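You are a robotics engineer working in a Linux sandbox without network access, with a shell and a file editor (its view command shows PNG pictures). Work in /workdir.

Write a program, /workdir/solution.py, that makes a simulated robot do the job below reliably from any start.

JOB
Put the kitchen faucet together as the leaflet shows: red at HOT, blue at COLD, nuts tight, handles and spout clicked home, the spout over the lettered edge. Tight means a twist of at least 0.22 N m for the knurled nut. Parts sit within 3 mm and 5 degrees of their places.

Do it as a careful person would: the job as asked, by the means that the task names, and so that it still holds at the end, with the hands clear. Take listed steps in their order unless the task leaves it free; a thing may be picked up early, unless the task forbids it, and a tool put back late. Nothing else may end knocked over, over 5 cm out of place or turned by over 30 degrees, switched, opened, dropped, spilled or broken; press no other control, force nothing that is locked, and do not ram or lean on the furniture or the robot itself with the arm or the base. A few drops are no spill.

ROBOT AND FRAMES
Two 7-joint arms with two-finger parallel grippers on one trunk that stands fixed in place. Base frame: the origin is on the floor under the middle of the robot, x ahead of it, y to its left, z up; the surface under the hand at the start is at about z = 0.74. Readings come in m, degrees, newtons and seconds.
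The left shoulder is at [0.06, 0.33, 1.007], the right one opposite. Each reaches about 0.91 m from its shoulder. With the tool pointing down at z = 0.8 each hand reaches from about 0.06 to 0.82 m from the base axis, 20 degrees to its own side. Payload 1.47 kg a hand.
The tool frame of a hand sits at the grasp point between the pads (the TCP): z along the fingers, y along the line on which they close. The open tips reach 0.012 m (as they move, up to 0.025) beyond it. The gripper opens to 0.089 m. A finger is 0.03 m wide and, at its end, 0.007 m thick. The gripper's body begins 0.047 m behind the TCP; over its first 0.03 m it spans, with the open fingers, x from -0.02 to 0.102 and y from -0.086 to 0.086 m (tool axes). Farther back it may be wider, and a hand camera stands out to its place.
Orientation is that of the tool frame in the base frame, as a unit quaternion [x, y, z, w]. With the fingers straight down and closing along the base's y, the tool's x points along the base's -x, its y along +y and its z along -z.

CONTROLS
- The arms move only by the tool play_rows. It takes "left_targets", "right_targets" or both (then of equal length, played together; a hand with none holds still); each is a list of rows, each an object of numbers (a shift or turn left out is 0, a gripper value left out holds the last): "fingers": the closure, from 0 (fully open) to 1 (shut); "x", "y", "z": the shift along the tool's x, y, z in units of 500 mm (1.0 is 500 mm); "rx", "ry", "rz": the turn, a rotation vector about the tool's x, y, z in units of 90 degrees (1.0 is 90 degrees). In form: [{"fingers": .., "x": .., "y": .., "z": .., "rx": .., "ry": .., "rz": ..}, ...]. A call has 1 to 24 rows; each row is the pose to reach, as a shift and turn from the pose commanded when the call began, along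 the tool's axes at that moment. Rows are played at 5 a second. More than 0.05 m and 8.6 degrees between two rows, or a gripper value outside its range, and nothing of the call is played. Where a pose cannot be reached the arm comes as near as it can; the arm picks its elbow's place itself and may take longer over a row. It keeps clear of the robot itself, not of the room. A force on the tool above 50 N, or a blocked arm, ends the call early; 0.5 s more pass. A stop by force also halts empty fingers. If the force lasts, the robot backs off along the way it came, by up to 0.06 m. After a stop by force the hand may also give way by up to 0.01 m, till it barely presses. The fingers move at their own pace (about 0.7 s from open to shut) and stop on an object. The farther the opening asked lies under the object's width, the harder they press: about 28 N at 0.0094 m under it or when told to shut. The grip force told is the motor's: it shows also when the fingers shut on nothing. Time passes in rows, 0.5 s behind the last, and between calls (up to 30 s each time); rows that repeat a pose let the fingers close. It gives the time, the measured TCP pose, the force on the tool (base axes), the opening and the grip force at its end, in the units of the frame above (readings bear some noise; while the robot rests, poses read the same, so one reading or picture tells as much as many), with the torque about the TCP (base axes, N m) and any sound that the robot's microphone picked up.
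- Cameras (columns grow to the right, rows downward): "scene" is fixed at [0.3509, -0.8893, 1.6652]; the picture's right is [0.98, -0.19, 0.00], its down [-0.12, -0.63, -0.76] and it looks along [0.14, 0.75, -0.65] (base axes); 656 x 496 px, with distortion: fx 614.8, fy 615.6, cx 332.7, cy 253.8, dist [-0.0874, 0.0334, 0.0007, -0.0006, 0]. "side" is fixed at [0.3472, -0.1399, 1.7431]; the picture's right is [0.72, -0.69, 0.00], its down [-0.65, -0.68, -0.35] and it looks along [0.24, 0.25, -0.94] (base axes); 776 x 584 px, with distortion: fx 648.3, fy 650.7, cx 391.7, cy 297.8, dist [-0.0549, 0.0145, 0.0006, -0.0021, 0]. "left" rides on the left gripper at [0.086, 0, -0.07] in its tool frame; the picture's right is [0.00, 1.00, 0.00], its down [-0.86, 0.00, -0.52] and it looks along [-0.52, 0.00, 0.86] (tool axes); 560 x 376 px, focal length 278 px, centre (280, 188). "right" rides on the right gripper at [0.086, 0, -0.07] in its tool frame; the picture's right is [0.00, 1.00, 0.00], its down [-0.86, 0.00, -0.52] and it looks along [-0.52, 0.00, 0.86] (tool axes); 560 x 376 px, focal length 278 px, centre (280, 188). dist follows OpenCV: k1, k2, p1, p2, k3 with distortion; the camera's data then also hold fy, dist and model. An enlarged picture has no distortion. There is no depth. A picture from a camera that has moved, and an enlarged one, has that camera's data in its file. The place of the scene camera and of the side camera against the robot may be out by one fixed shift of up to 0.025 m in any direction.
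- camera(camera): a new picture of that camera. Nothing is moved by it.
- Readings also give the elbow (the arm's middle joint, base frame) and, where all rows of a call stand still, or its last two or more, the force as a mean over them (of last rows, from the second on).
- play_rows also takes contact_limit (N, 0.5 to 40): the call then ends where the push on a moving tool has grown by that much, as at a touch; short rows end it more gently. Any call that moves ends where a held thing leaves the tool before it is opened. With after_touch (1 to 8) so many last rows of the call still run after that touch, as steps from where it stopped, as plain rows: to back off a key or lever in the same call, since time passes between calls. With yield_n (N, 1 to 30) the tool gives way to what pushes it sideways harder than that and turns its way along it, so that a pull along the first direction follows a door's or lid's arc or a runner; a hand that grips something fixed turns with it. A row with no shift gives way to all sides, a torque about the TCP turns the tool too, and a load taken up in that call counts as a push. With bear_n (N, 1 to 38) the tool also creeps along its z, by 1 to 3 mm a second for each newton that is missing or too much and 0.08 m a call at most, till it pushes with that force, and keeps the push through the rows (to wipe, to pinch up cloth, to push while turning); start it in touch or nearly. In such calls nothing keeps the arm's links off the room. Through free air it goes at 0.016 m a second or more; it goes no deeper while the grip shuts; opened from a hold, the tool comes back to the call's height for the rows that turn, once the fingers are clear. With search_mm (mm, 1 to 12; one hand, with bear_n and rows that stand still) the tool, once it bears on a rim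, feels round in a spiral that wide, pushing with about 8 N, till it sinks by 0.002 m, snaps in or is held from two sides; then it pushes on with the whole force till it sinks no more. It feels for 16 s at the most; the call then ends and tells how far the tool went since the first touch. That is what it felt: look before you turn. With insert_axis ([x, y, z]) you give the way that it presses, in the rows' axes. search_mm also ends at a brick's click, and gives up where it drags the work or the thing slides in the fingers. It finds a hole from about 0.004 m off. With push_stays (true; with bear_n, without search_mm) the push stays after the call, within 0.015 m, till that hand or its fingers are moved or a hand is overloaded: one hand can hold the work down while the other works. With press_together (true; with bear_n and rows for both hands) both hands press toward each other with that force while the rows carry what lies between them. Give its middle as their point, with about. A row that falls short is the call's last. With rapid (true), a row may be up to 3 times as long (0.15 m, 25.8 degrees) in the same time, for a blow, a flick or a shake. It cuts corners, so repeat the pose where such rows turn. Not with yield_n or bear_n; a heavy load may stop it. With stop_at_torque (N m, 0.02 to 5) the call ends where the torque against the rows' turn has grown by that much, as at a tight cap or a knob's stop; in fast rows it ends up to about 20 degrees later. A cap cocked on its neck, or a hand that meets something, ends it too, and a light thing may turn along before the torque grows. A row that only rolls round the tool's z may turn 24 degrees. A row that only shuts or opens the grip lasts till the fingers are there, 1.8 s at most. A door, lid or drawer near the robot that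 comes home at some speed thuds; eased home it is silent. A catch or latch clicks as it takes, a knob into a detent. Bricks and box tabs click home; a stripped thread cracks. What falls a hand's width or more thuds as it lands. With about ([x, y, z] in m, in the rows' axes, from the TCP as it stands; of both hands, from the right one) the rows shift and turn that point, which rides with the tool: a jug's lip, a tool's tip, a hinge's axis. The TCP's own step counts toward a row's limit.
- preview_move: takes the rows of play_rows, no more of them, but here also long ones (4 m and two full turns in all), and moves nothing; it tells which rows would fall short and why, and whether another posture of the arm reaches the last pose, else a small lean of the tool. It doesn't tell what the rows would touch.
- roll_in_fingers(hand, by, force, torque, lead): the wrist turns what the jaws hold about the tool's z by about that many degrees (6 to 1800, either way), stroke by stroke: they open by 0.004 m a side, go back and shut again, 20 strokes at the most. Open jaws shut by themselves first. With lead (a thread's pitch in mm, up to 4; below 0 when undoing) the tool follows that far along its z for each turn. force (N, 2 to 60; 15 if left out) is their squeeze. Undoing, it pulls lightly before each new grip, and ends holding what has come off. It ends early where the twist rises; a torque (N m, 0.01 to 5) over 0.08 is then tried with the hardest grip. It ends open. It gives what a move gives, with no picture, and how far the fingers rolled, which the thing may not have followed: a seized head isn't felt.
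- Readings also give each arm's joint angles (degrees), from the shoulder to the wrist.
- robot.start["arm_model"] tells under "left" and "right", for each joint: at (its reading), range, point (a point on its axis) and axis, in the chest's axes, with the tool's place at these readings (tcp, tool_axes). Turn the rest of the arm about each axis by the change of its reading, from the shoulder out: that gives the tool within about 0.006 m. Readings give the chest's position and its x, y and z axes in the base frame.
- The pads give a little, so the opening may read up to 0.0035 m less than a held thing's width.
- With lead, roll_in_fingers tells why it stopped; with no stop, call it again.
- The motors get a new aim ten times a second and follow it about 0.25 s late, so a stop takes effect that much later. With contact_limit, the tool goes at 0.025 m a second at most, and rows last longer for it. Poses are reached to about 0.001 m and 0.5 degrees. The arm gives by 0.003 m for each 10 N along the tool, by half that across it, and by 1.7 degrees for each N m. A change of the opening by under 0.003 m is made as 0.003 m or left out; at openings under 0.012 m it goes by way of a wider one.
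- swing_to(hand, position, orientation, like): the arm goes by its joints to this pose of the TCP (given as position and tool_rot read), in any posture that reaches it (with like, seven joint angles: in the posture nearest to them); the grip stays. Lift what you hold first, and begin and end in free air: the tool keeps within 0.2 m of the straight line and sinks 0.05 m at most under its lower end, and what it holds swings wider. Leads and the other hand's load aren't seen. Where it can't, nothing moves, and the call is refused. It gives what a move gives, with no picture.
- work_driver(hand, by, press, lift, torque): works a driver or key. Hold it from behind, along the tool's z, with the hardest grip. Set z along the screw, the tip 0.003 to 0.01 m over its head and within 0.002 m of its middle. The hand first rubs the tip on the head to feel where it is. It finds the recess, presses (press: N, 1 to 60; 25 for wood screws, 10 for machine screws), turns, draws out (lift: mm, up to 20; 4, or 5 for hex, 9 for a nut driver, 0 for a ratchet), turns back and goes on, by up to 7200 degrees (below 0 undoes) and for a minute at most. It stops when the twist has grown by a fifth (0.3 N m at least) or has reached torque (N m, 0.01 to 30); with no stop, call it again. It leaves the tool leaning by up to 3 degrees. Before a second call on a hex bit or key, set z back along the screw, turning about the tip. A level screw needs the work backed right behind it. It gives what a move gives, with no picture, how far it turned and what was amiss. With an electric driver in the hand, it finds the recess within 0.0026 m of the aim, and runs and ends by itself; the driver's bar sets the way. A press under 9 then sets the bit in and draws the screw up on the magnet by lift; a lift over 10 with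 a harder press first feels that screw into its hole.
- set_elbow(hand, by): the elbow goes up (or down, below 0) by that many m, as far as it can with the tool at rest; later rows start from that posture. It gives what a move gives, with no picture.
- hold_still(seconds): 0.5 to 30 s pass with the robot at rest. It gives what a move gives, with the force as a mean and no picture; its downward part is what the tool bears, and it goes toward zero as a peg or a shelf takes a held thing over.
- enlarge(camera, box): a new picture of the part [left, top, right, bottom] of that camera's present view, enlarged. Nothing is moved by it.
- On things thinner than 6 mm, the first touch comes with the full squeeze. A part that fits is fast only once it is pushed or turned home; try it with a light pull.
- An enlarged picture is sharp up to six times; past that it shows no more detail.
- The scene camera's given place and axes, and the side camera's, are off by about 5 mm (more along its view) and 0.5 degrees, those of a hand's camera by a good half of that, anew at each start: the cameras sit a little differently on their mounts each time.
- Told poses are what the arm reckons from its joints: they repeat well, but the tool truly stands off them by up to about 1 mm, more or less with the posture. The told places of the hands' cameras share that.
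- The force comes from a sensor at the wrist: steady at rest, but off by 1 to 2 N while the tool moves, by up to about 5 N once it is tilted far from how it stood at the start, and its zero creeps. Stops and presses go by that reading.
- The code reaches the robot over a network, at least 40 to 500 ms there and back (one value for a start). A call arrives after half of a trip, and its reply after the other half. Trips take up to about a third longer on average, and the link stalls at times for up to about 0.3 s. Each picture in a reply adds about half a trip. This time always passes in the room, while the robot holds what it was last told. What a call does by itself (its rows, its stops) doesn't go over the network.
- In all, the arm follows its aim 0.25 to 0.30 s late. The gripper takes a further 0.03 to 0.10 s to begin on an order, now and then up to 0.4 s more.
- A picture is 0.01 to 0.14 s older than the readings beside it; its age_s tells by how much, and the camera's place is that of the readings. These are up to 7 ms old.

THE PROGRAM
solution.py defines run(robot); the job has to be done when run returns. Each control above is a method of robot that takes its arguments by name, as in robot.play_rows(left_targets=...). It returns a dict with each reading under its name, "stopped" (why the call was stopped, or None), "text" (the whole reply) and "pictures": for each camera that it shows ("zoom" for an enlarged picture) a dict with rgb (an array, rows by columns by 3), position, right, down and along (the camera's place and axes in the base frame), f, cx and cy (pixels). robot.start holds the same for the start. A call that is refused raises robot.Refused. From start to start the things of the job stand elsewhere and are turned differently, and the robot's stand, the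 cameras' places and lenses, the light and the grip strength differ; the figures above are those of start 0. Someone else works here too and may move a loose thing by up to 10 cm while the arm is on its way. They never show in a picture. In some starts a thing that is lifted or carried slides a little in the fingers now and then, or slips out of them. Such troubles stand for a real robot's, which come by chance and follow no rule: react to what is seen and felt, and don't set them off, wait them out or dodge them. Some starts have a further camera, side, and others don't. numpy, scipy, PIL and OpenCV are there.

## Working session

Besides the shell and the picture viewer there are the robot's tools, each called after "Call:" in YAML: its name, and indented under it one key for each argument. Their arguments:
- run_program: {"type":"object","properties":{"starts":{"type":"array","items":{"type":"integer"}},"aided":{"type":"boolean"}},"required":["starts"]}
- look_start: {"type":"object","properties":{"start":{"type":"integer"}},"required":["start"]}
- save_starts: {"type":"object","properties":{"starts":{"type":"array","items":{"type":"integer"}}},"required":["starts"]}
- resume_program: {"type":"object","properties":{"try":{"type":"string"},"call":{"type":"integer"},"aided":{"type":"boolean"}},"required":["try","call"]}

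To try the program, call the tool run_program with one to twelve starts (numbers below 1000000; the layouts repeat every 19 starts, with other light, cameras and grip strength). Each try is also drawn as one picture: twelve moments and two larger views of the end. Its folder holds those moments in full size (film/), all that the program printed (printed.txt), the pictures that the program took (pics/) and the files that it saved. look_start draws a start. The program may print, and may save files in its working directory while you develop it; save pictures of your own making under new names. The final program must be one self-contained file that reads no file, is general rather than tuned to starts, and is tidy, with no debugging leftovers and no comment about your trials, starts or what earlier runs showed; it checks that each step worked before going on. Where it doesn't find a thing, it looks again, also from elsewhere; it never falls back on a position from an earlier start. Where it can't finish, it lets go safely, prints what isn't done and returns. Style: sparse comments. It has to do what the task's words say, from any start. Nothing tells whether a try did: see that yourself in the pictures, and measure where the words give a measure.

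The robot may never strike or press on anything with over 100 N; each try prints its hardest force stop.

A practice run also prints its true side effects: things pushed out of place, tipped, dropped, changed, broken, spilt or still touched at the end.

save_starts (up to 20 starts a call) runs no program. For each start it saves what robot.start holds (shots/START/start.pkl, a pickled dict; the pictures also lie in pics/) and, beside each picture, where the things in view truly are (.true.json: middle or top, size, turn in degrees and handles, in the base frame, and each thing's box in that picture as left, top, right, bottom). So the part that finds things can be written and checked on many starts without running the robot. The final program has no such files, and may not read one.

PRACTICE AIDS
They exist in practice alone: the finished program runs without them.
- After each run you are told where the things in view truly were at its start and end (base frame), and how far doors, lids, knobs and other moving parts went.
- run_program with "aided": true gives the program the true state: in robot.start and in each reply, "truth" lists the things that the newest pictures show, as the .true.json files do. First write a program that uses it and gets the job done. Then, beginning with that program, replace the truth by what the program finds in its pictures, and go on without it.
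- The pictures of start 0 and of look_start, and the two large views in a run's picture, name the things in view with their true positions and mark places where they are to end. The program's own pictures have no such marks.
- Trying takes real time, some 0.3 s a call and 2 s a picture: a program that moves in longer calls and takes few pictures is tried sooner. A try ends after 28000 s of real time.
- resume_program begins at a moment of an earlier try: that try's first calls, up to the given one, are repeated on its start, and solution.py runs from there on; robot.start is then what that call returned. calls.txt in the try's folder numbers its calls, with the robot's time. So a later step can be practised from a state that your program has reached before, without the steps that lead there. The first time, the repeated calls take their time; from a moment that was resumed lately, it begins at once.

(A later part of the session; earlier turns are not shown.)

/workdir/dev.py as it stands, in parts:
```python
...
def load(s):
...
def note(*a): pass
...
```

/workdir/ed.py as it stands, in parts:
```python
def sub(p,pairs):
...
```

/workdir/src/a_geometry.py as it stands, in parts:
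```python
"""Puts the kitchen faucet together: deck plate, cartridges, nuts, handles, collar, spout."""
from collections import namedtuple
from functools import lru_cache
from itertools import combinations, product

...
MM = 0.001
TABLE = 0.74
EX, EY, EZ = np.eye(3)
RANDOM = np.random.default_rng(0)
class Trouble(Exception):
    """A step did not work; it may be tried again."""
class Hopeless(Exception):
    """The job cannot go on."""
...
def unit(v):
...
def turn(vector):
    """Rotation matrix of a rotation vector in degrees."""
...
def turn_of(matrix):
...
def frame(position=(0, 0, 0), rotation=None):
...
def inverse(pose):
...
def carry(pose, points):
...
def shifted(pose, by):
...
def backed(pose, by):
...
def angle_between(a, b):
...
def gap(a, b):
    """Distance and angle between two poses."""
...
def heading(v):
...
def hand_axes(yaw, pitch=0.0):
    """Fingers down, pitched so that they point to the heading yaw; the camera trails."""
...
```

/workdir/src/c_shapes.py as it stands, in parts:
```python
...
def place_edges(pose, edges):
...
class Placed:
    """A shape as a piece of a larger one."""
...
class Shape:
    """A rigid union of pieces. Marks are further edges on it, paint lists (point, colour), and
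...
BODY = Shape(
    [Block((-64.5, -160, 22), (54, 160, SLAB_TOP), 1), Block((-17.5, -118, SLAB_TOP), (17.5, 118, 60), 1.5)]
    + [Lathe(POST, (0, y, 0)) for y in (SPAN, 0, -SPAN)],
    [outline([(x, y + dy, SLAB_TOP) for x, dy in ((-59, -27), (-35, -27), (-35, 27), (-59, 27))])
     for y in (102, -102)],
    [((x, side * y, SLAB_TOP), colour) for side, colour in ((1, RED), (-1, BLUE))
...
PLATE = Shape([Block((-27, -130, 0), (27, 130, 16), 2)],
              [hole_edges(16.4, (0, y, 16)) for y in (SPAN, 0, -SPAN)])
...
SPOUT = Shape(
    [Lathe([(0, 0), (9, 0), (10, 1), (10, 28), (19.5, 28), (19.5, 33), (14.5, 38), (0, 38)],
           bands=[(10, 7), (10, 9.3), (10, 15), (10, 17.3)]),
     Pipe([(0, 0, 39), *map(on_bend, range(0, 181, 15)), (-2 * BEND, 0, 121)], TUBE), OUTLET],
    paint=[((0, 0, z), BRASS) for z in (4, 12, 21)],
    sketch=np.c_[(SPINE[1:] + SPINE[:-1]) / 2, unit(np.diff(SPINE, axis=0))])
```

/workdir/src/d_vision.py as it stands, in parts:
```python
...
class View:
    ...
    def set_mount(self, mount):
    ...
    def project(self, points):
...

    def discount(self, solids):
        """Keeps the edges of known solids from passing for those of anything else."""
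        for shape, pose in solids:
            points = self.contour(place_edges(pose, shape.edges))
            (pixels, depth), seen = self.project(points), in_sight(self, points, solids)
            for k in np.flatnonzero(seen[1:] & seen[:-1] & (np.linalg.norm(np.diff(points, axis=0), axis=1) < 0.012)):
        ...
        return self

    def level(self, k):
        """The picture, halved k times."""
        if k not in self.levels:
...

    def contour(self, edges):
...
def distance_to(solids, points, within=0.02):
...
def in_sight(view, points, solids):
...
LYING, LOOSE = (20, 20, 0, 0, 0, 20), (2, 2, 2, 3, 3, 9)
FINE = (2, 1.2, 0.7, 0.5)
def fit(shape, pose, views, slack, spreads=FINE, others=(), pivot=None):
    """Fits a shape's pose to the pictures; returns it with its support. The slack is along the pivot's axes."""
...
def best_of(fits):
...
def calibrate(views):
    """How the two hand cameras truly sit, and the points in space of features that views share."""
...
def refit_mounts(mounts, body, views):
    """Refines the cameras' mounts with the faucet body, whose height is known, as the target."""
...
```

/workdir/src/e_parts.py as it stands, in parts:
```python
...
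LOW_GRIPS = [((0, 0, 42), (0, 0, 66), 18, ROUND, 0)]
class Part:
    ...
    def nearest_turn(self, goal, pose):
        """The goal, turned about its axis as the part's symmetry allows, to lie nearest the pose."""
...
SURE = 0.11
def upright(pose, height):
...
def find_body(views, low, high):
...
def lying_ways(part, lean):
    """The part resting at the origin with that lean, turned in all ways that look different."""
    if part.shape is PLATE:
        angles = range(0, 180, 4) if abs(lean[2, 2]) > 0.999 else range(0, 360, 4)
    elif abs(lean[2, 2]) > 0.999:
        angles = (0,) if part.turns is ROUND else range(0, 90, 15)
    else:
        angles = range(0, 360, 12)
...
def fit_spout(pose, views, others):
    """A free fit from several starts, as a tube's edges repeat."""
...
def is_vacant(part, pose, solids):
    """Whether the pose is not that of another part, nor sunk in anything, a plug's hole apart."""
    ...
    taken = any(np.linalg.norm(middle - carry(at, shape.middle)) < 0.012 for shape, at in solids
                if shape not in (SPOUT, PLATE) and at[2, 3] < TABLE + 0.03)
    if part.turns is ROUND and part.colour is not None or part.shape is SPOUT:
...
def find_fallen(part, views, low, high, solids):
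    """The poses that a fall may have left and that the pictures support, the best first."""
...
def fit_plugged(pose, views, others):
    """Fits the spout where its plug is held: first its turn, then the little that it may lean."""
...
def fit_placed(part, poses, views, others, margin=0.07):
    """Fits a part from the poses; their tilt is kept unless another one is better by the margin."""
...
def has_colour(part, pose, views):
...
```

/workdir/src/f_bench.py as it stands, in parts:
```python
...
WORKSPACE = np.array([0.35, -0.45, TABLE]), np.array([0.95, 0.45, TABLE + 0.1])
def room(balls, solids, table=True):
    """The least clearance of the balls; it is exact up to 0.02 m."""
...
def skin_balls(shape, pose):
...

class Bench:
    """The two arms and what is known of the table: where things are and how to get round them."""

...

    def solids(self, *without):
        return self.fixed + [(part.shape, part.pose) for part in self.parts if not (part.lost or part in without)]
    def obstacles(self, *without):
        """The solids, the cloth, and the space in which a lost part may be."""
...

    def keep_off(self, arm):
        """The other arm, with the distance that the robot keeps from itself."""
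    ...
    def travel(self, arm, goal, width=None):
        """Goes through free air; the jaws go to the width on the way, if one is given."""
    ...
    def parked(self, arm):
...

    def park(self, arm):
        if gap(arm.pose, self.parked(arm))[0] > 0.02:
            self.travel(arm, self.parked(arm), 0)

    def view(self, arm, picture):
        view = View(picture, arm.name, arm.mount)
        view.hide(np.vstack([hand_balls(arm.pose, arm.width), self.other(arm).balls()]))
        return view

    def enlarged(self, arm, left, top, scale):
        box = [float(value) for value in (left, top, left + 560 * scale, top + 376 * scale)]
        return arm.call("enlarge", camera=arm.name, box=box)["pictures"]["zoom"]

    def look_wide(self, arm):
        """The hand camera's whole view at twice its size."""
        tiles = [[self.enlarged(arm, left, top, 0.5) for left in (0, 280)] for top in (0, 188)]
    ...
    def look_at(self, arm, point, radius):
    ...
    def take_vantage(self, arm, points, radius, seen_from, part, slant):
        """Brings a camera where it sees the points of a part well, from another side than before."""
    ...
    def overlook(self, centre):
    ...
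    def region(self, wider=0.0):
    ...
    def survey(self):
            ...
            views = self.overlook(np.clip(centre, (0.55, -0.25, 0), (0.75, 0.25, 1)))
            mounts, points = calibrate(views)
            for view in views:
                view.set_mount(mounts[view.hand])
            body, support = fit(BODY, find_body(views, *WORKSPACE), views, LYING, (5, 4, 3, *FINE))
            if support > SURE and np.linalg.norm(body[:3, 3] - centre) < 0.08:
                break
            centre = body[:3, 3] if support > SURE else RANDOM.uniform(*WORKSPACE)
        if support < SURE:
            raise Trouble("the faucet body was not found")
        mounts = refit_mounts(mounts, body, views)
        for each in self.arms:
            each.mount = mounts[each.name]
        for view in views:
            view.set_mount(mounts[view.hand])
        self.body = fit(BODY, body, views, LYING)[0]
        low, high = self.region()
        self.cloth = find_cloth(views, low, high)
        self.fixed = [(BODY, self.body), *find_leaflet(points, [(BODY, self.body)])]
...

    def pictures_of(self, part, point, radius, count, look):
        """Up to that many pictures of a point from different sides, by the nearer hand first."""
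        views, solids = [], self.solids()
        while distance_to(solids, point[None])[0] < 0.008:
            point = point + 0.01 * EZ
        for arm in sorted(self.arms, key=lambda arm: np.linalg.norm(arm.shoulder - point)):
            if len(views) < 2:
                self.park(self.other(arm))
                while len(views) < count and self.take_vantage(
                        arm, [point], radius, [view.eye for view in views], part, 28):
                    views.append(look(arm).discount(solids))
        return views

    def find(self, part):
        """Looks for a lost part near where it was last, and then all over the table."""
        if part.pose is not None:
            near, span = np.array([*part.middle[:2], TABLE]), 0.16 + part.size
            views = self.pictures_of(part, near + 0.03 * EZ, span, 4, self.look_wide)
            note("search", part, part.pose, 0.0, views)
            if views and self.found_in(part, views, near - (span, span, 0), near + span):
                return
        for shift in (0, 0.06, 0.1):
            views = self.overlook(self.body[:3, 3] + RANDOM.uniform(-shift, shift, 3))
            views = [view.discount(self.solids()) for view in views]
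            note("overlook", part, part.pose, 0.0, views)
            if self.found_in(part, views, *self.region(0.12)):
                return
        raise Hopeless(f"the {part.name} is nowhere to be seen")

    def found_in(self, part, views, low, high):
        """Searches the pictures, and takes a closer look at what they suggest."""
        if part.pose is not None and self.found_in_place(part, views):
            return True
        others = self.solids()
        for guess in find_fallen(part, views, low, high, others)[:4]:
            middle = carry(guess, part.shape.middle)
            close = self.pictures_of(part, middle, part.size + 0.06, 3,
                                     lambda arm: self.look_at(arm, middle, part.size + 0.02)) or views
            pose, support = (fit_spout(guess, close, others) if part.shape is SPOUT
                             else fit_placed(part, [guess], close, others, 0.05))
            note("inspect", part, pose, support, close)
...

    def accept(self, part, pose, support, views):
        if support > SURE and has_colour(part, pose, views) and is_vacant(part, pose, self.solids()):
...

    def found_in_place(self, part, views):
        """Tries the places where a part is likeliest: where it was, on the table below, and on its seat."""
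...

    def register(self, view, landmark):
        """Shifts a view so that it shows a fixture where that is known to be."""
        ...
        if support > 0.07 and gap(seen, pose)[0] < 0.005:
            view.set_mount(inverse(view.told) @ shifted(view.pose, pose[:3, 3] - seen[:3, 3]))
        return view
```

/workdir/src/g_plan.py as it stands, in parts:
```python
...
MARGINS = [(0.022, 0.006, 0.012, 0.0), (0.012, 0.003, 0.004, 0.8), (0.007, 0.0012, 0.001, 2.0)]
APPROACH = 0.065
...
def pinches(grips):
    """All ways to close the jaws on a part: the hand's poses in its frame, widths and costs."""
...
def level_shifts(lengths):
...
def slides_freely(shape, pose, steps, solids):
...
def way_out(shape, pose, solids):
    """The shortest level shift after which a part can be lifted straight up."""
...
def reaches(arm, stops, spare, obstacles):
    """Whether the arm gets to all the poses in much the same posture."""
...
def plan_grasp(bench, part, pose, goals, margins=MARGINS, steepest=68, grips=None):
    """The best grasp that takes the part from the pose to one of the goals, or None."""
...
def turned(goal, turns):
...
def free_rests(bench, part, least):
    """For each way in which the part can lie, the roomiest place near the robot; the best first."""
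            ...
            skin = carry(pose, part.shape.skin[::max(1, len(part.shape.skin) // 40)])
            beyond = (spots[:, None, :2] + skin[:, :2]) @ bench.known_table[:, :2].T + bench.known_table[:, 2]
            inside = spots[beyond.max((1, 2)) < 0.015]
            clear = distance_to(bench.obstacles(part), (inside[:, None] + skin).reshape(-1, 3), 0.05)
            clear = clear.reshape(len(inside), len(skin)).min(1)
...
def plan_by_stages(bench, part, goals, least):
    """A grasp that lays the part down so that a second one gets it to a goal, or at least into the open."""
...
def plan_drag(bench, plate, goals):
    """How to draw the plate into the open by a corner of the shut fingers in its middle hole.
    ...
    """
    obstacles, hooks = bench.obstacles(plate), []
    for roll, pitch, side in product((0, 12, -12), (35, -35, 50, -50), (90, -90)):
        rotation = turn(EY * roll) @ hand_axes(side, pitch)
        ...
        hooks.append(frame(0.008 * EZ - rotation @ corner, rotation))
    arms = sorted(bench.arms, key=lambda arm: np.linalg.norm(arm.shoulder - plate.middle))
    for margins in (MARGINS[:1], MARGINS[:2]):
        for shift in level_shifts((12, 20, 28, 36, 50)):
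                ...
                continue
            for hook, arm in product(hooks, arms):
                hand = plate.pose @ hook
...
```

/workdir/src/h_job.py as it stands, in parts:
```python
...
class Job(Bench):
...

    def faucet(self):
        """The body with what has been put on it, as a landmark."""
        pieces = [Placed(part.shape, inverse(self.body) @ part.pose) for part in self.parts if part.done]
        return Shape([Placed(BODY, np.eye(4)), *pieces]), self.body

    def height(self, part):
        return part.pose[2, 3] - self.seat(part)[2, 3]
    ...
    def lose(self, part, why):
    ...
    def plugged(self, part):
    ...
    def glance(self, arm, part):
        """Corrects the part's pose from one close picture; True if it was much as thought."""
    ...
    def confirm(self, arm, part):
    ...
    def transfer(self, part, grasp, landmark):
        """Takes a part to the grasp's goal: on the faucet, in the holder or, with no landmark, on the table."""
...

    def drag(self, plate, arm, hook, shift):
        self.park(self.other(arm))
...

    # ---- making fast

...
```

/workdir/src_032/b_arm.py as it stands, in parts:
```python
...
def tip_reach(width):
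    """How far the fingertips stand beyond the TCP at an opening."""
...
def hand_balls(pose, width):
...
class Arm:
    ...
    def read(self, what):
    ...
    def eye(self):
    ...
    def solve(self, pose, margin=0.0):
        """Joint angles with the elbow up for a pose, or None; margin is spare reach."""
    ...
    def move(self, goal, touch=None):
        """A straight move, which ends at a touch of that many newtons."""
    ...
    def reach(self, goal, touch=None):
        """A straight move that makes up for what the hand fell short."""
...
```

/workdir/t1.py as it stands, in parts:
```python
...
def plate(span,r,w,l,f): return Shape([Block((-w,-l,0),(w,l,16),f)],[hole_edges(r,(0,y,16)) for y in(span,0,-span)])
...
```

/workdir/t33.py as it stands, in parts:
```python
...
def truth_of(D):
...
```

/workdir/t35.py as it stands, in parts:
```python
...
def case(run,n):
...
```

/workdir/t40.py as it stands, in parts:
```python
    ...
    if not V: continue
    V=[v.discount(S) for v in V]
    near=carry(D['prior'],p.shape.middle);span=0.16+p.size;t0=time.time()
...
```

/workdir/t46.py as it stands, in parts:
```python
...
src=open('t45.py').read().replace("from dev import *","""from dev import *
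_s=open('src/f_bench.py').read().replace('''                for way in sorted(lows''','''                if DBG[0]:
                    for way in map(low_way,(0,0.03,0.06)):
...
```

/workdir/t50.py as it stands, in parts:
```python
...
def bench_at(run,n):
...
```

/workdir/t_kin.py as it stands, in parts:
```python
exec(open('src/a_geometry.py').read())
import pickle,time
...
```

```bash
cd /workdir; cp -r src src_034; cat ed.py; python t50.py 034_start82 10; cat > t56.py <<'E'
from t35 import *
import re
for f in sorted(glob.glob('runs/0[23]*_start*/notes.txt')):
    run=f.split('/')[1]
    for l in open(f):
        m=re.match(r'\s+(search|overlook)#(\d+) deck plate s=',l)
        if not m: continue
        try: D=case(run,int(m.group(2)))
        except Exception as e: continue
        if D['tag']!=m.group(1) or not D['views']: continue
        p=D['part'];V=D['views'];S=D['solids'];t=truth_of(D);seat=D['body']@p.seat
        a=fit(p.shape,seat,V,(2,2,2,0,0,9),FINE[1:],S)
        q,s=fit_placed(p,[seat],V,S,0.05)
        print(run,m.group(1),m.group(2),len(V),'true',(t['centre']-carry(seat,p.shape.middle)).round(3) if t else None,'seat %.2f placed %.2f'%(a[1],s),((q-seat)[:3,3]/MM).round(1),is_vacant(p,q,S),flush=True)
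E
python t56.py
```

```text
def sub(p,pairs):
    s=open(p).read()
    for a,b in pairs:
        if isinstance(a,tuple):
            i=s.index(a[0]);j=s.index(a[1],i) if a[1] else len(s);s=s[:i]+b+s[j:]
        else:
            assert s.count(a)==1,(p,a,s.count(a));s=s.replace(a,b)
    open(p,'w').write(s)
inspect [0.654  0.1132 0.7522] [-0.9413  0.3041  0.1465] [np.float64(0.011), np.float64(0.367), np.float64(0.058), np.float64(0.006)]
246
(10, (0, 1, 0, 0), False, False) 26
(10, (0, 1, 0, 1), False, False) 3
(10, (0, 1, 1, 0), False, False) 21
(10, (0, 1, 1, 0), True, False) 17
(10, (0, 1, 1, 0), True, True) 60
(10, (0, 1, 1, 1), False, False) 6
(10, (0, 1, 1, 1), True, True) 17
(10, (1, 1, 0, 0), False, False) 1
(10, (1, 1, 0, 0), True, False) 1
(10, (1, 1, 1, 0), False, False) 2
(10, (1, 1, 1, 0), True, False) 1
(10, (1, 1, 1, 0), True, True) 51
(20, (0, 1, 0, 0), True, True) 1
(20, (0, 1, 1, 0), False, False) 2
(20, (0, 1, 1, 0), True, False) 4
(20, (0, 1, 1, 0), True, True) 7
(20, (0, 1, 1, 1), True, False) 3
(20, (0, 1, 1, 1), True, True) 5
(56, (0, 1, 1, 1), True, True) 15
(56, (1, 1, 1, 1), True, True) 3
025_start28 search 7 4 true [-0.123  0.001 -0.05 ] seat 0.04 placed 0.04 [-0.1 -0.6 -2.6] False
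025_start28 search 8 4 true [-0.123  0.001 -0.05 ] seat 0.06 placed 0.06 [ 0.4 -0.1 -1.7] False
025_start28 search 9 4 true [-0.123  0.001 -0.05 ] seat 0.05 placed 0.06 [-2.5 -4.5  5. ] False
026_start46 search 7 4 true [-0.128  0.058 -0.05 ] seat 0.06 placed 0.07 [ 0.9 -0.9 -3.5] False
030_start51 search 4 4 true [-0.126 -0.032 -0.05 ] seat 0.05 placed 0.05 [0.8 0.3 0.1] False
033_start76 search 8 4 true [-0.155  0.041 -0.05 ] seat 0.04 placed 0.04 [-0.5 -1.   1.5] False
033_start78 search 7 4 true [-0.125  0.068 -0.05 ] seat 0.05 placed 0.05 [ 0.8  0.6 -0.9] False
033_start81 overlook 6 12 true [ 0.002 -0.001  0.   ] seat 0.20 placed 0.20 [ 1.4 -0.5 -0.3] False
033_start81 search 8 4 true [ 0.002 -0.001  0.   ] seat 0.24 placed 0.26 [ 2.3  0.4 -1.1] False
033_start81 search 10 4 true [ 0.002 -0.001  0.   ] seat 0.22 placed 0.30 [ 2.3 -0.1 -1.2] False
033_start81 search 11 4 true [ 0.002 -0.001  0.   ] seat 0.24 placed 0.25 [ 2.2 -0.2 -0.8] False
034_start79 search 7 4 true [-0.124  0.05  -0.05 ] seat 0.05 placed 0.05 [ 0.2 -1.5 -0.6] False
034_start84 search 14 1 true [ 0.001 -0.001  0.   ] seat 0.27 placed 0.27 [-0.6 -1.   0.5] False
034_start84 search 17 3 true [ 0.001 -0.001  0.   ] seat 0.19 placed 0.19 [-0.3 -0.4 -0.1] False
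034_start84 overlook 21 12 true [ 0.001 -0.001  0.   ] seat 0.18 placed 0.18 [0.8 0.  0.6] False
034_start84 search 23 4 true [ 0.001 -0.001  0.   ] seat 0.23 placed 0.23 [-0.3 -1.  -0.7] False
034_start84 search 25 4 true [ 0.001 -0.001  0.   ] seat 0.21 placed 0.23 [-0.1 -1.  -0.9] False
034_start84 overlook 30 12 true [ 0.001 -0.001  0.   ] seat 0.18 placed 0.18 [ 0.9 -0.1  0.7] False
```

```bash
cd /workdir; python - <<'E'
from ed import sub
sub('src/e_parts.py',[("if shape not in (SPOUT, PLATE) and at[2, 3] < TABLE + 0.03)","if shape not in (BODY, SPOUT, PLATE) and at[2, 3] < TABLE + 0.03)")])
sub('src/d_vision.py',[
(('    def discount(self, solids):','    def level(self, k):'),'''    def discounting(self, solids):
        """A copy in which the edges of known solids do not pass for those of anything else."""
        view = copy(self)
        view.novel = self.novel.copy()
        for shape, pose in solids:
            points = self.contour(place_edges(pose, shape.edges))
            (pixels, depth), seen = self.project(points), in_sight(self, points, solids)
            joined = seen[1:] & seen[:-1] & (np.linalg.norm(np.diff(points, axis=0), axis=1) < 0.012)
            for k in np.flatnonzero(joined):
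                ends = pixels[k:k + 2].round().astype(int).tolist()
                cv2.line(view.novel, *ends, 0, int(2 * MM * self.f / depth[k]) + 1)
        return view

''')])
sub('src/a_geometry.py',[("from collections import namedtuple\n","from collections import namedtuple\nfrom copy import copy\n")])
sub('src/f_bench.py',[
('''    def park(self, arm):
        if gap(arm.pose, self.parked(arm))[0] > 0.02:
            self.travel(arm, self.parked(arm), 0)
''','''    def park(self, arm):
        """Takes an arm out of the way; if that fails, the other one goes first."""
        other = self.other(arm)
        try:
            self.go_aside(arm)
        except Trouble:
            if other.load:
                raise
            self.go_aside(other)
            self.go_aside(arm)

    def go_aside(self, arm):
        if gap(arm.pose, self.parked(arm))[0] > 0.02:
            self.travel(arm, self.parked(arm), 0)
'''),
(('''            mounts, points = calibrate(views)
''','''        low, high = self.region()
'''),'''            mounts, points = calibrate(views)
            body = fit(BODY, find_body(mounted(views, mounts), *WORKSPACE), views, LYING, (5, 4, 3, *FINE))[0]
            mounts = refit_mounts(mounts, body, views)
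            body, support = fit(BODY, body, mounted(views, mounts), LYING)
            if support > SURE and np.linalg.norm(body[:3, 3] - centre) < 0.08:
                break
            centre = body[:3, 3] if support > SURE else RANDOM.uniform(*WORKSPACE)
        if support < SURE:
            raise Trouble("the faucet body was not found")
        for arm in self.arms:
            arm.mount = mounts[arm.name]
        self.body = body
        views = self.registered(views)
'''),
('''class Bench:
''','''def mounted(views, mounts):
    for view in views:
        view.set_mount(mounts[view.hand])
    return views


class Bench:
'''),
('''    def keep_off(self, arm):''','''    def faucet(self):
        """The body with what has been put on it, as a landmark."""
        pieces = [Placed(part.shape, inverse(self.body) @ part.pose) for part in self.parts if part.done]
        return Shape([Placed(BODY, np.eye(4)), *pieces]), self.body

    def keep_off(self, arm):'''),
(('''    def pictures_of(self''','''    def accept(self'''),'''    def pictures_of(self, part, point, radius, count, look):
        """Up to that many pictures of a point from different sides, by the nearer hand first."""
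        views = []
        while distance_to(self.solids(), point[None])[0] < 0.015:
            point = point + 0.005 * EZ
        for arm in sorted(self.arms, key=lambda arm: np.linalg.norm(arm.shoulder - point)):
            if len(views) < 2:
                self.park(self.other(arm))
                while len(views) < count and self.take_vantage(
                        arm, [point], radius, [view.eye for view in views], part, 28):
                    views.append(look(arm))
        return views

    def find(self, part):
        """Looks for a lost part near where it was last, and then all over the table."""
        if part.pose is not None:
            near, span = np.array([*part.middle[:2], TABLE]), 0.16 + part.size
            views = self.registered(self.pictures_of(part, near + 0.03 * EZ, span, 4, self.look_wide))
            note("search", part, part.pose, 0.0, views)
            if views and self.found_in(part, views, near - (span, span, 0), near + span):
                return
        for shift in (0, 0.06, 0.1):
            views = self.registered(self.overlook(self.body[:3, 3] + RANDOM.uniform(-shift, shift, 3)))
            note("overlook", part, part.pose, 0.0, views)
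            if self.found_in(part, views, *self.region(0.12)):
                return
        raise Hopeless(f"the {part.name} is nowhere to be seen")

    def found_in(self, part, views, low, high):
        """Searches the pictures, and takes a closer look at what they suggest."""
        if part.pose is not None and self.found_in_place(part, views):
            return True
        others = self.solids()
        views = [view.discounting(others) for view in views]
        for guess in find_fallen(part, views, low, high, others)[:4]:
            middle = carry(guess, part.shape.middle)
            close = self.pictures_of(part, middle, part.size + 0.06, 3, lambda arm: self.look_at(
                arm, middle, part.size + 0.02).discounting(others)) or views
            pose, support = (fit_spout(guess, close, others) if part.shape is SPOUT
                             else fit_placed(part, [guess], close, others, 0.05))
            note("inspect", part, pose, support, close)
            if self.accept(part, pose, support - 0.05, close):
                return True
        return False

'''),
('''            view.set_mount(inverse(view.told) @ shifted(view.pose, pose[:3, 3] - seen[:3, 3]))
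        return view
''','''            view.set_mount(inverse(view.told) @ shifted(view.pose, pose[:3, 3] - seen[:3, 3]))
        return view

    def registered(self, views):
        return [self.register(view, self.faucet()) for view in views]
'''),
])
sub('src/h_job.py',[(('    def faucet(self):','    def height(self, part):'),'')])
E
sed -i 's/v.discount(S)/v.discounting(S)/' t40.py; python t34.py | tail -25
cat > t57.py <<'E'
from t50 import *
C=pickle.load(open('cases.pkl','rb'))
for run,n in C[int(sys.argv[1])::2]:
    D,b,p=bench_at(run,n);V=D['views'];t=truth_of(D);p.pose,p.lost=D['prior'],True
    if not V or p.pose is None: continue
    out=[]
    for reg in (0,1):
        if reg: V=b.registered(V)
        seat,others=p.nearest_turn(b.body@p.seat,p.pose),b.solids()
        if p.shape is SPOUT:
            fits=[fit_spout(p.pose,V,others)]+[fit_plugged(frame(at[:3,3],upright(p.pose,0)[:3,:3]),V,others) for at in (seat,b.holder) if gap(at,p.pose)[0]<0.06]
        else:
            fits=[fit_placed(p,[s],V,others,0.05) for s in (p.pose,upright(p.pose,TABLE),seat,shifted(seat,p.tight*EZ))]
        k=int(np.argmax([f[1] for f in fits]));q,s=fits[k]
        out.append('%d s=%.2f e=%d/%d %s'%(k,s,np.linalg.norm(carry(q,p.shape.middle)-t['centre'])/MM,abs(angle_between(q[:3,2],EZ)-t['tilt']),'ok' if has_colour(p,q,V) and is_vacant(p,q,others) else '--'))
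    print(run,n,D['tag'][0],p.name,len(V),'z%.0f t%d'%((t['centre'][2]-TABLE)/MM,t['tilt']),'|',' | '.join(out),flush=True)
E
(python t57.py 0 > o1.txt 2>&1 & python t57.py 1 > o2.txt 2>&1; wait); sort o1.txt o2.txt
```

```text
034_start79 40 search hot handle 4 [0.453, 0.006, 0.759] 74 0.07
034_start79 49 search collar 4 [0.433, -0.187, 0.752] 0 0.00
034_start79 51 search collar 4 [0.543, -0.17, 0.761] 90 0.04
034_start79 57 search collar 4 [0.475, 0.061, 0.752] 0 0.07
034_start81 7 search hot cartridge 4 [0.74, -0.093, 0.754] 82 0.04
034_start81 10 search hot cartridge 4 [0.543, 0.123, 0.754] 82 0.13
034_start81 16 search cold cartridge 4 [0.546, -0.077, 0.754] 82 0.11
034_start81 22 search hot nut 4 [0.627, 0.166, 0.756] 20 0.09
034_start81 33 search hot handle 4 [0.537, -0.069, 0.759] 74 0.09
034_start81 42 search collar 4 [0.485, 0.158, 0.752] 0 0.05
034_start82 9 search hot cartridge 4 [0.654, 0.113, 0.754] 82 0.03
034_start83 7 search hot cartridge 4 [0.602, 0.08, 0.818] 0 0.00
034_start84 1 search spout 4 [0.677, -0.322, 0.755] 94 0.02
034_start84 4 search spout 4 [0.677, -0.323, 0.755] 94 0.00
034_start84 8 overlook collar 12 [0.425, -0.024, 0.752] 0 0.00
034_start84 14 search deck plate 1 [0.651, -0.071, 0.798] 0 0.00
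034_start84 21 overlook deck plate 12 [0.651, -0.071, 0.798] 0 0.03
034_start85 13 search cold cartridge 4 [0.751, -0.055, 0.754] 82 0.04
034_start85 36 search collar 4 [0.456, -0.114, 0.752] 0 0.02
034_start85 39 search collar 4 [0.449, -0.189, 0.752] 0 0.07
034_start86 1 search spout 4 [0.627, -0.093, 0.76] 81 0.03
034_start87 11 search cold cartridge 4 [0.489, 0.002, 0.754] 82 0.03
034_start87 21 search cold nut 4 [0.531, -0.023, 0.75] 0 0.01
034_start87 30 search cold handle 4 [0.397, -0.227, 0.759] 74 0.11
034_start87 33 search cold handle 4 [0.503, -0.179, 0.757] 0 0.02
025_start28 50 o collar 12 z78 t0 | 0 s=0.41 e=1/0 ok | 0 s=0.43 e=0/0 ok
025_start28 55 s spout 4 z160 t0 | 0 s=0.30 e=1/0 ok | 0 s=0.31 e=2/0 ok
025_start28 65 s spout 4 z159 t3 | 0 s=0.27 e=1/0 ok | 0 s=0.27 e=1/0 ok
025_start28 7 s deck plate 4 z8 t0 | 0 s=0.36 e=1/1 ok | 0 s=0.38 e=0/1 ok
026_start0 32 s spout 4 z95 t3 | 0 s=0.27 e=1/0 ok | 0 s=0.28 e=1/0 ok
026_start0 33 o spout 11 z95 t3 | 0 s=0.35 e=0/0 ok | 0 s=0.35 e=1/0 ok
026_start39 1 s spout 4 z19 t82 | 0 s=0.03 e=86/20 ok | 0 s=0.03 e=87/22 ok
026_start46 7 s deck plate 4 z8 t0 | 1 s=0.33 e=0/0 ok | 1 s=0.36 e=0/0 ok
029_start50 1 s spout 3 z37 t85 | 0 s=0.24 e=1/0 ok | 0 s=0.23 e=0/0 ok
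030_start40 40 s spout 1 z160 t0 | 1 s=0.32 e=1/0 ok | 1 s=0.30 e=1/0 ok
030_start41 23 s hot handle 4 z17 t0 | 2 s=0.03 e=402/0 -- | 2 s=0.03 e=401/0 --
030_start51 4 s deck plate 4 z8 t0 | 1 s=0.28 e=0/0 ok | 1 s=0.32 e=0/0 ok
032_start61 10 s hot cartridge 4 z14 t82 | 2 s=0.09 e=101/82 -- | 2 s=0.10 e=101/82 --
032_start65 1 s spout 4 z15 t94 | 0 s=0.04 e=33/17 ok | 0 s=0.04 e=34/17 ok
032_start65 17 s hot nut 4 z10 t0 | 3 s=0.07 e=194/0 -- | 2 s=0.07 e=193/0 ok
032_start65 30 s cold handle 4 z17 t0 | 0 s=0.02 e=188/0 -- | 0 s=0.03 e=187/0 --
032_start65 40 s collar 4 z12 t0 | 1 s=0.33 e=2/0 ok | 1 s=0.33 e=0/0 ok
032_start66 16 s hot nut 4 z10 t0 | 1 s=0.38 e=0/0 ok | 1 s=0.34 e=1/0 ok
032_start66 18 s hot nut 4 z10 t0 | 0 s=0.37 e=0/0 ok | 0 s=0.33 e=0/0 ok
032_start66 28 s hot handle 4 z19 t74 | 2 s=0.03 e=263/74 -- | 3 s=0.04 e=270/74 --
032_start66 33 s cold handle 4 z17 t0 | 3 s=0.03 e=245/0 -- | 3 s=0.04 e=245/0 --
032_start66 38 s collar 4 z12 t0 | 0 s=0.42 e=0/0 ok | 0 s=0.33 e=0/0 ok
032_start66 40 s collar 4 z21 t90 | 2 s=0.05 e=168/90 -- | 2 s=0.04 e=166/90 --
032_start66 43 o collar 12 z21 t90 | 0 s=0.07 e=86/14 ok | 0 s=0.06 e=87/14 ok
032_start67 1 s spout 4 z36 t96 | 0 s=0.02 e=157/3 ok | 0 s=0.02 e=151/4 ok
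032_start67 14 s cold cartridge 1 z14 t82 | 2 s=0.11 e=125/82 -- | 2 s=0.11 e=125/82 --
032_start67 22 s hot nut 4 z10 t0 | 1 s=0.26 e=1/0 ok | 1 s=0.22 e=1/0 ok
032_start67 36 s cold handle 4 z17 t180 | 2 s=0.03 e=231/180 -- | 2 s=0.03 e=234/180 --
032_start67 37 o cold handle 10 z17 t180 | 2 s=0.01 e=230/180 -- | 0 s=0.02 e=117/179 --
032_start68 19 s cold nut 4 z10 t0 | 1 s=0.33 e=0/0 ok | 1 s=0.33 e=1/0 ok
032_start68 7 s hot cartridge 4 z14 t82 | 2 s=0.14 e=193/80 -- | 2 s=0.08 e=193/82 --
032_start71 1 s spout 4 z15 t94 | 0 s=0.01 e=124/11 ok | 0 s=0.01 e=128/13 ok
032_start71 3 s spout 4 z15 t94 | 0 s=0.17 e=3/1 ok | 0 s=0.18 e=2/0 ok
032_start74 15 s hot nut 3 z60 t0 | 3 s=0.08 e=69/0 ok | 3 s=0.06 e=68/0 ok
032_start74 25 s cold nut 4 z10 t0 | 1 s=0.23 e=1/0 ok | 1 s=0.32 e=1/0 ok
033_start76 1 s spout 4 z24 t100 | 0 s=0.03 e=83/14 ok | 0 s=0.05 e=82/7 ok
033_start76 14 s hot cartridge 4 z15 t77 | 2 s=0.10 e=172/77 -- | 2 s=0.12 e=172/77 --
033_start76 20 s cold cartridge 4 z14 t82 | 2 s=0.10 e=322/82 -- | 2 s=0.14 e=322/79 --
033_start76 8 s deck plate 4 z8 t0 | 2 s=0.04 e=168/0 ok | 2 s=0.05 e=168/0 --
033_start77 1 s spout 4 z15 t94 | 0 s=0.06 e=15/3 ok | 0 s=0.04 e=16/3 ok
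033_start77 16 s cold cartridge 4 z14 t82 | 3 s=0.09 e=251/82 -- | 3 s=0.08 e=251/82 --
033_start77 22 s hot nut 4 z10 t0 | 1 s=0.39 e=1/0 ok | 1 s=0.39 e=0/0 ok
033_start77 35 s cold handle 4 z17 t0 | 0 s=0.26 e=0/0 ok | 0 s=0.25 e=0/0 ok
033_start77 4 s spout 4 z20 t81 | 0 s=0.02 e=104/6 ok | 0 s=0.01 e=104/3 ok
033_start77 40 s collar 2 z12 t0 | 2 s=0.05 e=200/0 -- | 2 s=0.05 e=201/0 --
033_start78 19 s hot nut 4 z21 t90 | 2 s=0.06 e=149/90 ok | 3 s=0.06 e=148/90 --
033_start78 26 s cold nut 4 z10 t0 | 2 s=0.03 e=195/0 ok | 3 s=0.04 e=197/0 ok
033_start78 36 s cold handle 4 z17 t0 | 2 s=0.04 e=290/0 -- | 2 s=0.04 e=290/0 --
033_start78 7 s deck plate 4 z8 t0 | 2 s=0.05 e=151/0 ok | 2 s=0.12 e=161/12 ok
033_start79 1 s spout 4 z15 t94 | 0 s=0.02 e=98/44 ok | 0 s=0.03 e=101/39 ok
033_start79 15 s hot cartridge 2 z14 t82 | 2 s=0.06 e=139/82 -- | 2 s=0.06 e=139/82 --
033_start79 19 s hot cartridge 4 z14 t82 | 2 s=0.07 e=152/82 -- | 2 s=0.09 e=152/82 --
033_start79 28 s cold cartridge 2 z78 t0 | 2 s=0.09 e=140/0 -- | 2 s=0.09 e=139/0 --
033_start79 38 o cold nut 11 z93 t0 | 3 s=0.32 e=1/0 ok | 2 s=0.40 e=1/0 ok
033_start80 21 s hot nut 4 z10 t0 | 1 s=0.35 e=0/0 ok | 1 s=0.36 e=0/0 ok
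033_start80 31 o hot handle 12 z19 t74 | 2 s=0.02 e=193/74 -- | 3 s=0.01 e=192/74 --
033_start80 9 s hot cartridge 4 z14 t82 | 2 s=0.13 e=106/82 -- | 2 s=0.13 e=107/82 --
033_start81 6 o deck plate 12 z58 t0 | 2 s=0.20 e=0/0 ok | 2 s=0.21 e=0/0 ok
033_start81 8 s deck plate 4 z58 t0 | 2 s=0.26 e=1/0 ok | 2 s=0.25 e=0/0 ok
033_start82 10 o hot cartridge 12 z21 t96 | 2 s=0.10 e=144/96 -- | 2 s=0.10 e=144/96 --
033_start82 9 s hot cartridge 4 z21 t96 | 2 s=0.08 e=144/96 -- | 2 s=0.16 e=145/91 --
033_start83 20 o cold nut 12 z107 t39 | 2 s=0.04 e=18/39 ok | 3 s=0.06 e=15/39 ok
033_start83 8 s hot cartridge 4 z78 t0 | 0 s=0.43 e=1/0 ok | 0 s=0.43 e=0/0 ok
034_start79 12 s hot cartridge 3 z14 t82 | 2 s=0.08 e=138/82 -- | 2 s=0.09 e=140/82 --
034_start79 24 s hot nut 4 z10 t0 | 0 s=0.32 e=1/0 ok | 0 s=0.27 e=2/0 ok
034_start79 30 s cold nut 4 z10 t0 | 3 s=0.09 e=370/0 -- | 3 s=0.09 e=377/3 ok
034_start79 37 s hot handle 4 z17 t180 | 3 s=0.03 e=225/180 -- | 2 s=0.02 e=221/180 --
034_start79 40 s hot handle 4 z19 t74 | 2 s=0.02 e=215/74 -- | 3 s=0.03 e=214/74 --
034_start79 49 s collar 4 z12 t0 | 1 s=0.29 e=1/0 ok | 1 s=0.29 e=1/0 ok
034_start79 51 s collar 4 z21 t90 | 2 s=0.06 e=129/90 -- | 2 s=0.05 e=129/90 --
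034_start79 57 s collar 4 z12 t0 | 2 s=0.10 e=261/0 -- | 2 s=0.15 e=260/6 --
034_start79 7 s deck plate 4 z8 t0 | 1 s=0.31 e=1/0 ok | 1 s=0.36 e=1/0 ok
034_start81 10 s hot cartridge 4 z14 t82 | 2 s=0.10 e=135/82 -- | 2 s=0.09 e=135/82 --
034_start81 16 s cold cartridge 4 z14 t82 | 2 s=0.06 e=136/82 -- | 2 s=0.06 e=135/82 --
034_start81 22 s hot nut 4 z16 t20 | 2 s=0.06 e=104/20 ok | 3 s=0.04 e=113/20 ok
034_start81 33 s hot handle 4 z19 t74 | 2 s=0.03 e=212/74 -- | 3 s=0.04 e=211/74 --
034_start81 42 s collar 4 z12 t0 | 2 s=0.10 e=251/0 -- | 2 s=0.10 e=250/0 --
034_start81 7 s hot cartridge 4 z14 t82 | 2 s=0.08 e=209/82 -- | 2 s=0.09 e=209/82 --
034_start82 9 s hot cartridge 4 z14 t82 | 2 s=0.07 e=109/82 -- | 2 s=0.11 e=110/82 --
034_start83 7 s hot cartridge 4 z78 t0 | 0 s=0.36 e=0/0 ok | 0 s=0.41 e=0/0 ok
034_start84 1 s spout 4 z15 t94 | 0 s=0.02 e=141/9 ok | 0 s=0.02 e=139/18 ok
034_start84 14 s deck plate 1 z58 t0 | 0 s=0.30 e=1/2 ok | 0 s=0.31 e=0/2 ok
034_start84 21 o deck plate 12 z58 t0 | 1 s=0.23 e=58/0 ok | 2 s=0.21 e=0/0 ok
034_start84 4 s spout 4 z15 t94 | 0 s=0.20 e=0/0 ok | 0 s=0.19 e=2/0 ok
034_start85 13 s cold cartridge 4 z14 t82 | 2 s=0.09 e=208/82 -- | 2 s=0.13 e=208/82 --
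034_start85 36 s collar 4 z12 t0 | 2 s=0.12 e=199/7 ok | 2 s=0.13 e=207/8 --
034_start85 39 s collar 4 z12 t0 | 2 s=0.05 e=224/0 -- | 2 s=0.16 e=230/3 --
034_start86 1 s spout 4 z20 t81 | 0 s=0.04 e=59/15 ok | 0 s=0.02 e=75/18 ok
034_start87 11 s cold cartridge 4 z14 t82 | 2 s=0.16 e=218/82 -- | 2 s=0.16 e=218/82 --
034_start87 21 s cold nut 4 z10 t0 | 1 s=0.34 e=1/0 ok | 1 s=0.35 e=0/0 ok
034_start87 30 s cold handle 4 z19 t74 | 3 s=0.03 e=292/74 -- | 3 s=0.03 e=292/74 --
034_start87 33 s cold handle 4 z17 t0 | 1 s=0.27 e=1/0 ok | 1 s=0.26 e=1/0 ok
```

```bash
cd /workdir; python - <<'E'
from ed import sub
sub('src/f_bench.py',[
('''        if part.pose is not None and self.found_in_place(part, views):
            return True
        others = self.solids()
        views = [view.discounting(others) for view in views]
        for guess in find_fallen(part, views, low, high, others)[:4]:
''','''        others = self.solids()
        novel = [view.discounting(others) for view in views]
        if part.pose is not None and self.found_in_place(part, views, novel):
            return True
        for guess in find_fallen(part, novel, low, high, others)[:4]:
'''),
("part.size + 0.02).discounting(others)) or views","part.size + 0.02).discounting(others)) or novel"),
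(('    def found_in_place(self','    def register(self'),'''    def found_in_place(self, part, views, novel):
        """Tries the places where a part is likeliest: where it was, on the table below, and on its seat."""
        seat, others = part.nearest_turn(self.body @ part.seat, part.pose), self.solids()
        if part.shape is SPOUT:
            fits = [fit_spout(part.pose, views, others)]
            fits += [fit_plugged(frame(at[:3, 3], upright(part.pose, 0)[:3, :3]), views, others)
                     for at in (seat, self.holder) if gap(at, part.pose)[0] < 0.06]
        else:
            fits = [fit_placed(part, [start], novel, others, 0.05) for start in (part.pose, upright(part.pose, TABLE))]
            fits += [fit_placed(part, [shifted(seat, rise * EZ)], views, others) for rise in {0, part.tight}]
        pose, support = best_of(fits)
        note("in place", part, pose, support, [])
        return self.accept(part, pose, support - (0.05 if part.shape in (PLATE, SPOUT) else 0.08), views)

''')])
E
cat > t58.py <<'E'
from t50 import *
D,b,p=bench_at(sys.argv[1],int(sys.argv[2]))
poses,widths,costs=pinches(p.grips);hands=p.pose@poses;ob=b.obstacles(p)
print('way out',way_out(p.shape,p.pose,b.solids(p)))
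shift=way_out(p.shape,p.pose,b.solids(p))
for k in np.flatnonzero((hands[:,2,2]<-0.37)):
    if room(hand_balls(hands[k],widths[k]+0.007),ob)<0.0005: continue
    closed=hand_balls(hands[k],widths[k]+0.004)
    op=[hand_balls(backed(hands[k],by),widths[k]+0.007) for by in (0,.02,.04,APPROACH)]
    li=[hand_balls(shifted(hands[k],shift+r*EZ),widths[k]) for r in (0,.02,.04)]
    print(k,widths[k],'%.0f'%angle_between(hands[k,:3,2],-EZ),(np.array([room(closed,[(p.shape,p.pose)],False),room(closed,[]),room(closed,ob,False),room(op[0],ob,False),room(np.vstack(op),[(p.shape,p.pose)],False),room(np.vstack(op[1:]),ob,False),room(np.vstack(li),ob,False)])/MM).round(1),[a.solve(hands[k],0.001) is not None for a in b.arms])
print([ (r[:3,3],r[2,2]) for r in free_rests(b,p,0.008)][:5])
E
python t58.py 034_start82 10
```

```text
way out [0. 0. 0.]
3133 0.01 26 [-4.4  4.2  2.   0.6 -3.4  7.5  3.1] [False, False]
23620 0.056 10 [2.  4.  1.7 2.6 3.5 5.4 0.6] [True, False]
23649 0.056 10 [2.  4.  1.7 2.6 3.5 5.4 0.6] [True, False]
23680 0.056 9 [2.  5.4 2.5 1.9 3.5 0.8 3.1] [True, False]
23686 0.056 9 [2.  2.4 1.5 2.2 3.5 1.1 0.5] [True, False]
[(array([ 0.515 , -0.0001,  0.74  ]), np.float64(1.0)), (array([0.515 , 0.0276, 0.7496]), np.float64(0.14608302856241165)), (array([ 0.491 , -0.014 ,  0.7496]), np.float64(0.14608302856241165)), (array([ 0.5012, -0.0241,  0.7496]), np.float64(0.14608302856241165)), (array([ 0.515 , -0.0278,  0.7496]), np.float64(0.14608302856241165))]
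```

View /workdir/v/m.png

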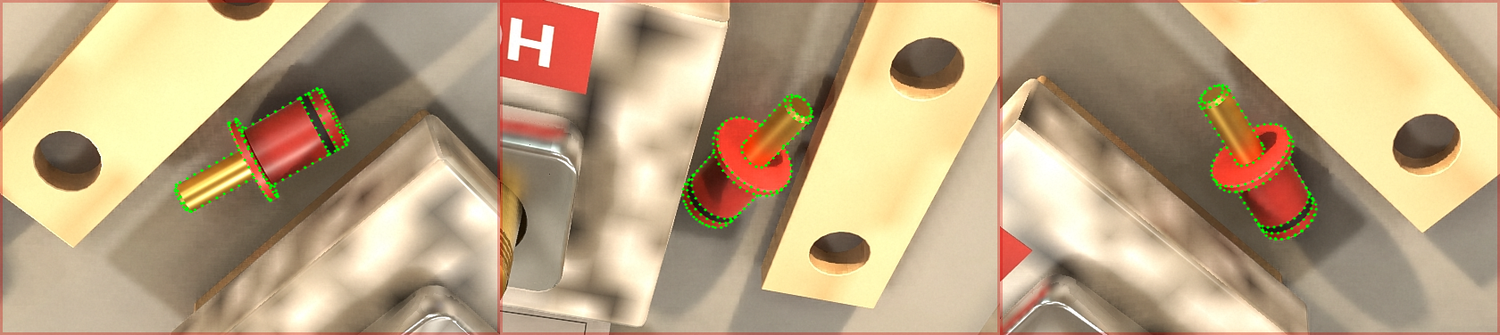

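```bash
cd /workdir; python - <<'E'
from ed import sub
s=open('src/g_plan.py').read().rstrip('\n')+'''


def plan_nudge(bench, part):
    """How to push a small part that is hemmed in into the open with the shut fingers; told as a drag."""
    obstacles, skin = bench.obstacles(part), carry(part.pose, part.shape.skin)
    if part.shape in (PLATE, SPOUT) or skin[:, 2].min() > TABLE + 0.004:
        return None

    def worth(shift):
        clear = room(skin_balls(part.shape, shifted(part.pose, shift)), obstacles, False)
        return min(clear, 0.025) - 0.08 * np.linalg.norm(shift) - max(bench.overhang(part.middle + shift), 0)

    for shift in sorted(level_shifts((20, 40, 60, 90)), key=worth, reverse=True):
        if worth(shift) < worth(np.zeros(3)) + 0.003:
            break
        if not slides_freely(part.shape, part.pose, np.linspace(0, 1.1 * shift, 12)[1:], obstacles):
            continue
        way, across = unit(shift), unit(np.cross(EZ, shift))
        behind = part.middle + way * (((skin - part.middle) @ way).min() - 0.011)
        for pitch, lean, aside, side in product((0, 15, -15, 30, -30), (0, 15, -15, -30), (0, 7, -7), (90, -90)):
            tip = [*(behind + aside * MM * across)[:2], TABLE + 0.005 + abs(pitch) * MM / 4]
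            hand = backed(frame(tip, turn(across * lean) @ hand_axes(heading(way) + side, pitch)), tip_reach(0))
            stops = [shifted(hand, by) for by in (*np.linspace(0, shift + 0.011 * way, 4), 0.02 * EZ, 0.04 * EZ)]
            if room(hand_balls(hand, 0), [(part.shape, part.pose)], False) > MM and room(
                    np.vstack([hand_balls(stop, 0) for stop in stops]), obstacles) > 2.5 * MM:
                for arm in bench.nearest_arms(part.middle):
                    if reaches(arm, stops, 0.002, obstacles):
                        return arm, inverse(part.pose) @ hand, shift
    return None


'''
open('src/g_plan.py','w').write(s)
sub('src/g_plan.py',[
('''            beyond = (spots[:, None, :2] + skin[:, :2]) @ bench.known_table[:, :2].T + bench.known_table[:, 2]
            inside = spots[beyond.max((1, 2)) < 0.015]
''','''            inside = spots[bench.overhang(spots[:, None] + skin).max(1) < 0.015]
'''),
('''    arms = sorted(bench.arms, key=lambda arm: np.linalg.norm(arm.shoulder - plate.middle))
''',''),
("product(hooks, arms)","product(hooks, bench.nearest_arms(plate.middle))"),
('''    obstacles, hooks = bench.obstacles(plate), []
''','''    if plate.shape is not PLATE or plate.pose[2, 2] < 0.999 or plate.pose[2, 3] > TABLE + 0.005:
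        return None
    obstacles, hooks = bench.obstacles(plate), []
''')])
sub('src/f_bench.py',[
('''    def solids(self, *without):''','''    def nearest_arms(self, point):
        return sorted(self.arms, key=lambda arm: np.linalg.norm(arm.shoulder - point))

    def solids(self, *without):'''),
("for arm in sorted(self.arms, key=lambda arm: np.linalg.norm(arm.shoulder - point)):","for arm in self.nearest_arms(point):"),
('''    def pictures_of(self''','''    def overhang(self, points):
        """How far the points lie beyond that."""
        return (points[..., :2] @ self.known_table[:, :2].T + self.known_table[:, 2]).max(-1)

    def pictures_of(self''')])
sub('src/h_job.py',[
(('    def drag(self','    # ---- making fast'),'''    def drag(self, part, arm, hook, shift):
        self.park(self.other(arm))
        self.travel(arm, shifted(part.pose @ hook, 0.04 * EZ), 0)
        self.confirm(arm, part)
        hand, play = part.pose @ hook, 0.011 * unit(shift)
        note('drag', shift / MM, turn_of(hook))
        stopped = (arm.move(shifted(hand, 0.03 * EZ), touch=6) or arm.reach(hand, touch=4)
                   or arm.move(shifted(hand, shift + play), touch=12))
        arm.move(shifted(arm.pose, -0.3 * play), touch=12)
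        arm.move(shifted(arm.pose, 0.04 * EZ), touch=15)
        if stopped:
            self.lose(part, "could not be drawn out")
        part.pose = shifted(part.pose, shift)
        if part.shape is PLATE:
            self.glance(arm, part)
        else:
            self.find(part)

    def advance(self, part, goals, landmark, least=0.008):
        """Takes a part to one of the goals or a stage nearer; False if there is no way."""
        grasp = plan_grasp(self, part, part.pose, goals, MARGINS[:2], grips=LOW_GRIPS if self.plugged(part) else None)
        drag = None if grasp else plan_drag(self, part, goals)
        if not (grasp or drag):
            grasp = plan_grasp(self, part, part.pose, goals)
        if not (grasp or drag):
            grasp, landmark = plan_by_stages(self, part, goals, least), None
        if not (grasp or drag):
            drag = plan_nudge(self, part)
        if grasp:
            self.transfer(part, grasp, landmark)
        elif drag:
            self.drag(part, *drag)
        return bool(grasp or drag)

''')])
sub('src/h_job.py',[('''        if part.shape is PLATE:
            self.glance(arm, part)
        else:
            self.find(part)
''','''        if part.shape is PLATE:
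            self.glance(arm, part)
        else:
            part.lost = True
''')])
E
tail -c 300 src/g_plan.py | cat -A | tail -5; head -2 src/h_job.py
grep -n "inspect.*cold cartridge" runs/033_start76/notes.txt | cut -c1-150
cat > t59.py <<'E'
from t50 import *
for a in sys.argv[1:]:
    run,n=a.split(':');D,b,p=bench_at(run,int(n));t0=time.time()
    r=plan_nudge(b,p);print(run,p.name,p.middle,'%.1fs'%(time.time()-t0))
    if r:
        arm,hook,shift=r;print(arm.name,shift,(p.pose@hook)[:3,3],(p.pose@hook)[:3,2])
        p.pose=shifted(p.pose,shift);G=turned(b.body@p.seat,p.turns)
        print('then',bool(plan_grasp(b,p,p.pose,G)),bool(plan_by_stages(b,p,G,0.008)))
E
python t59.py 034_start82:10 033_start76:21
```

```text
                    if reaches(arm, stops, 0.002, obstacles):$
                        return arm, inverse(part.pose) @ hand, shift$
    return None$
$
$
# ---------------------------------------------------------------- the job

149:  inspect#21 cold cartridge s=0.28 d=[ -14.11  -17.15 -128.19] r=[ 69.03 -41.07 -14.7 ] yaw -39.7 tilt 81.6 | true-fit [ 0.39  3.09 -0.62] yaw 146
034_start82 hot cartridge [0.654  0.1132 0.7522] 0.1s
033_start76 cold cartridge [0.7646 0.2159 0.7546] 1.5s
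left [0.052 0.03  0.   ] [0.7247 0.2082 0.7722] [ 0.1294 -0.2241 -0.9659]
then False True
```

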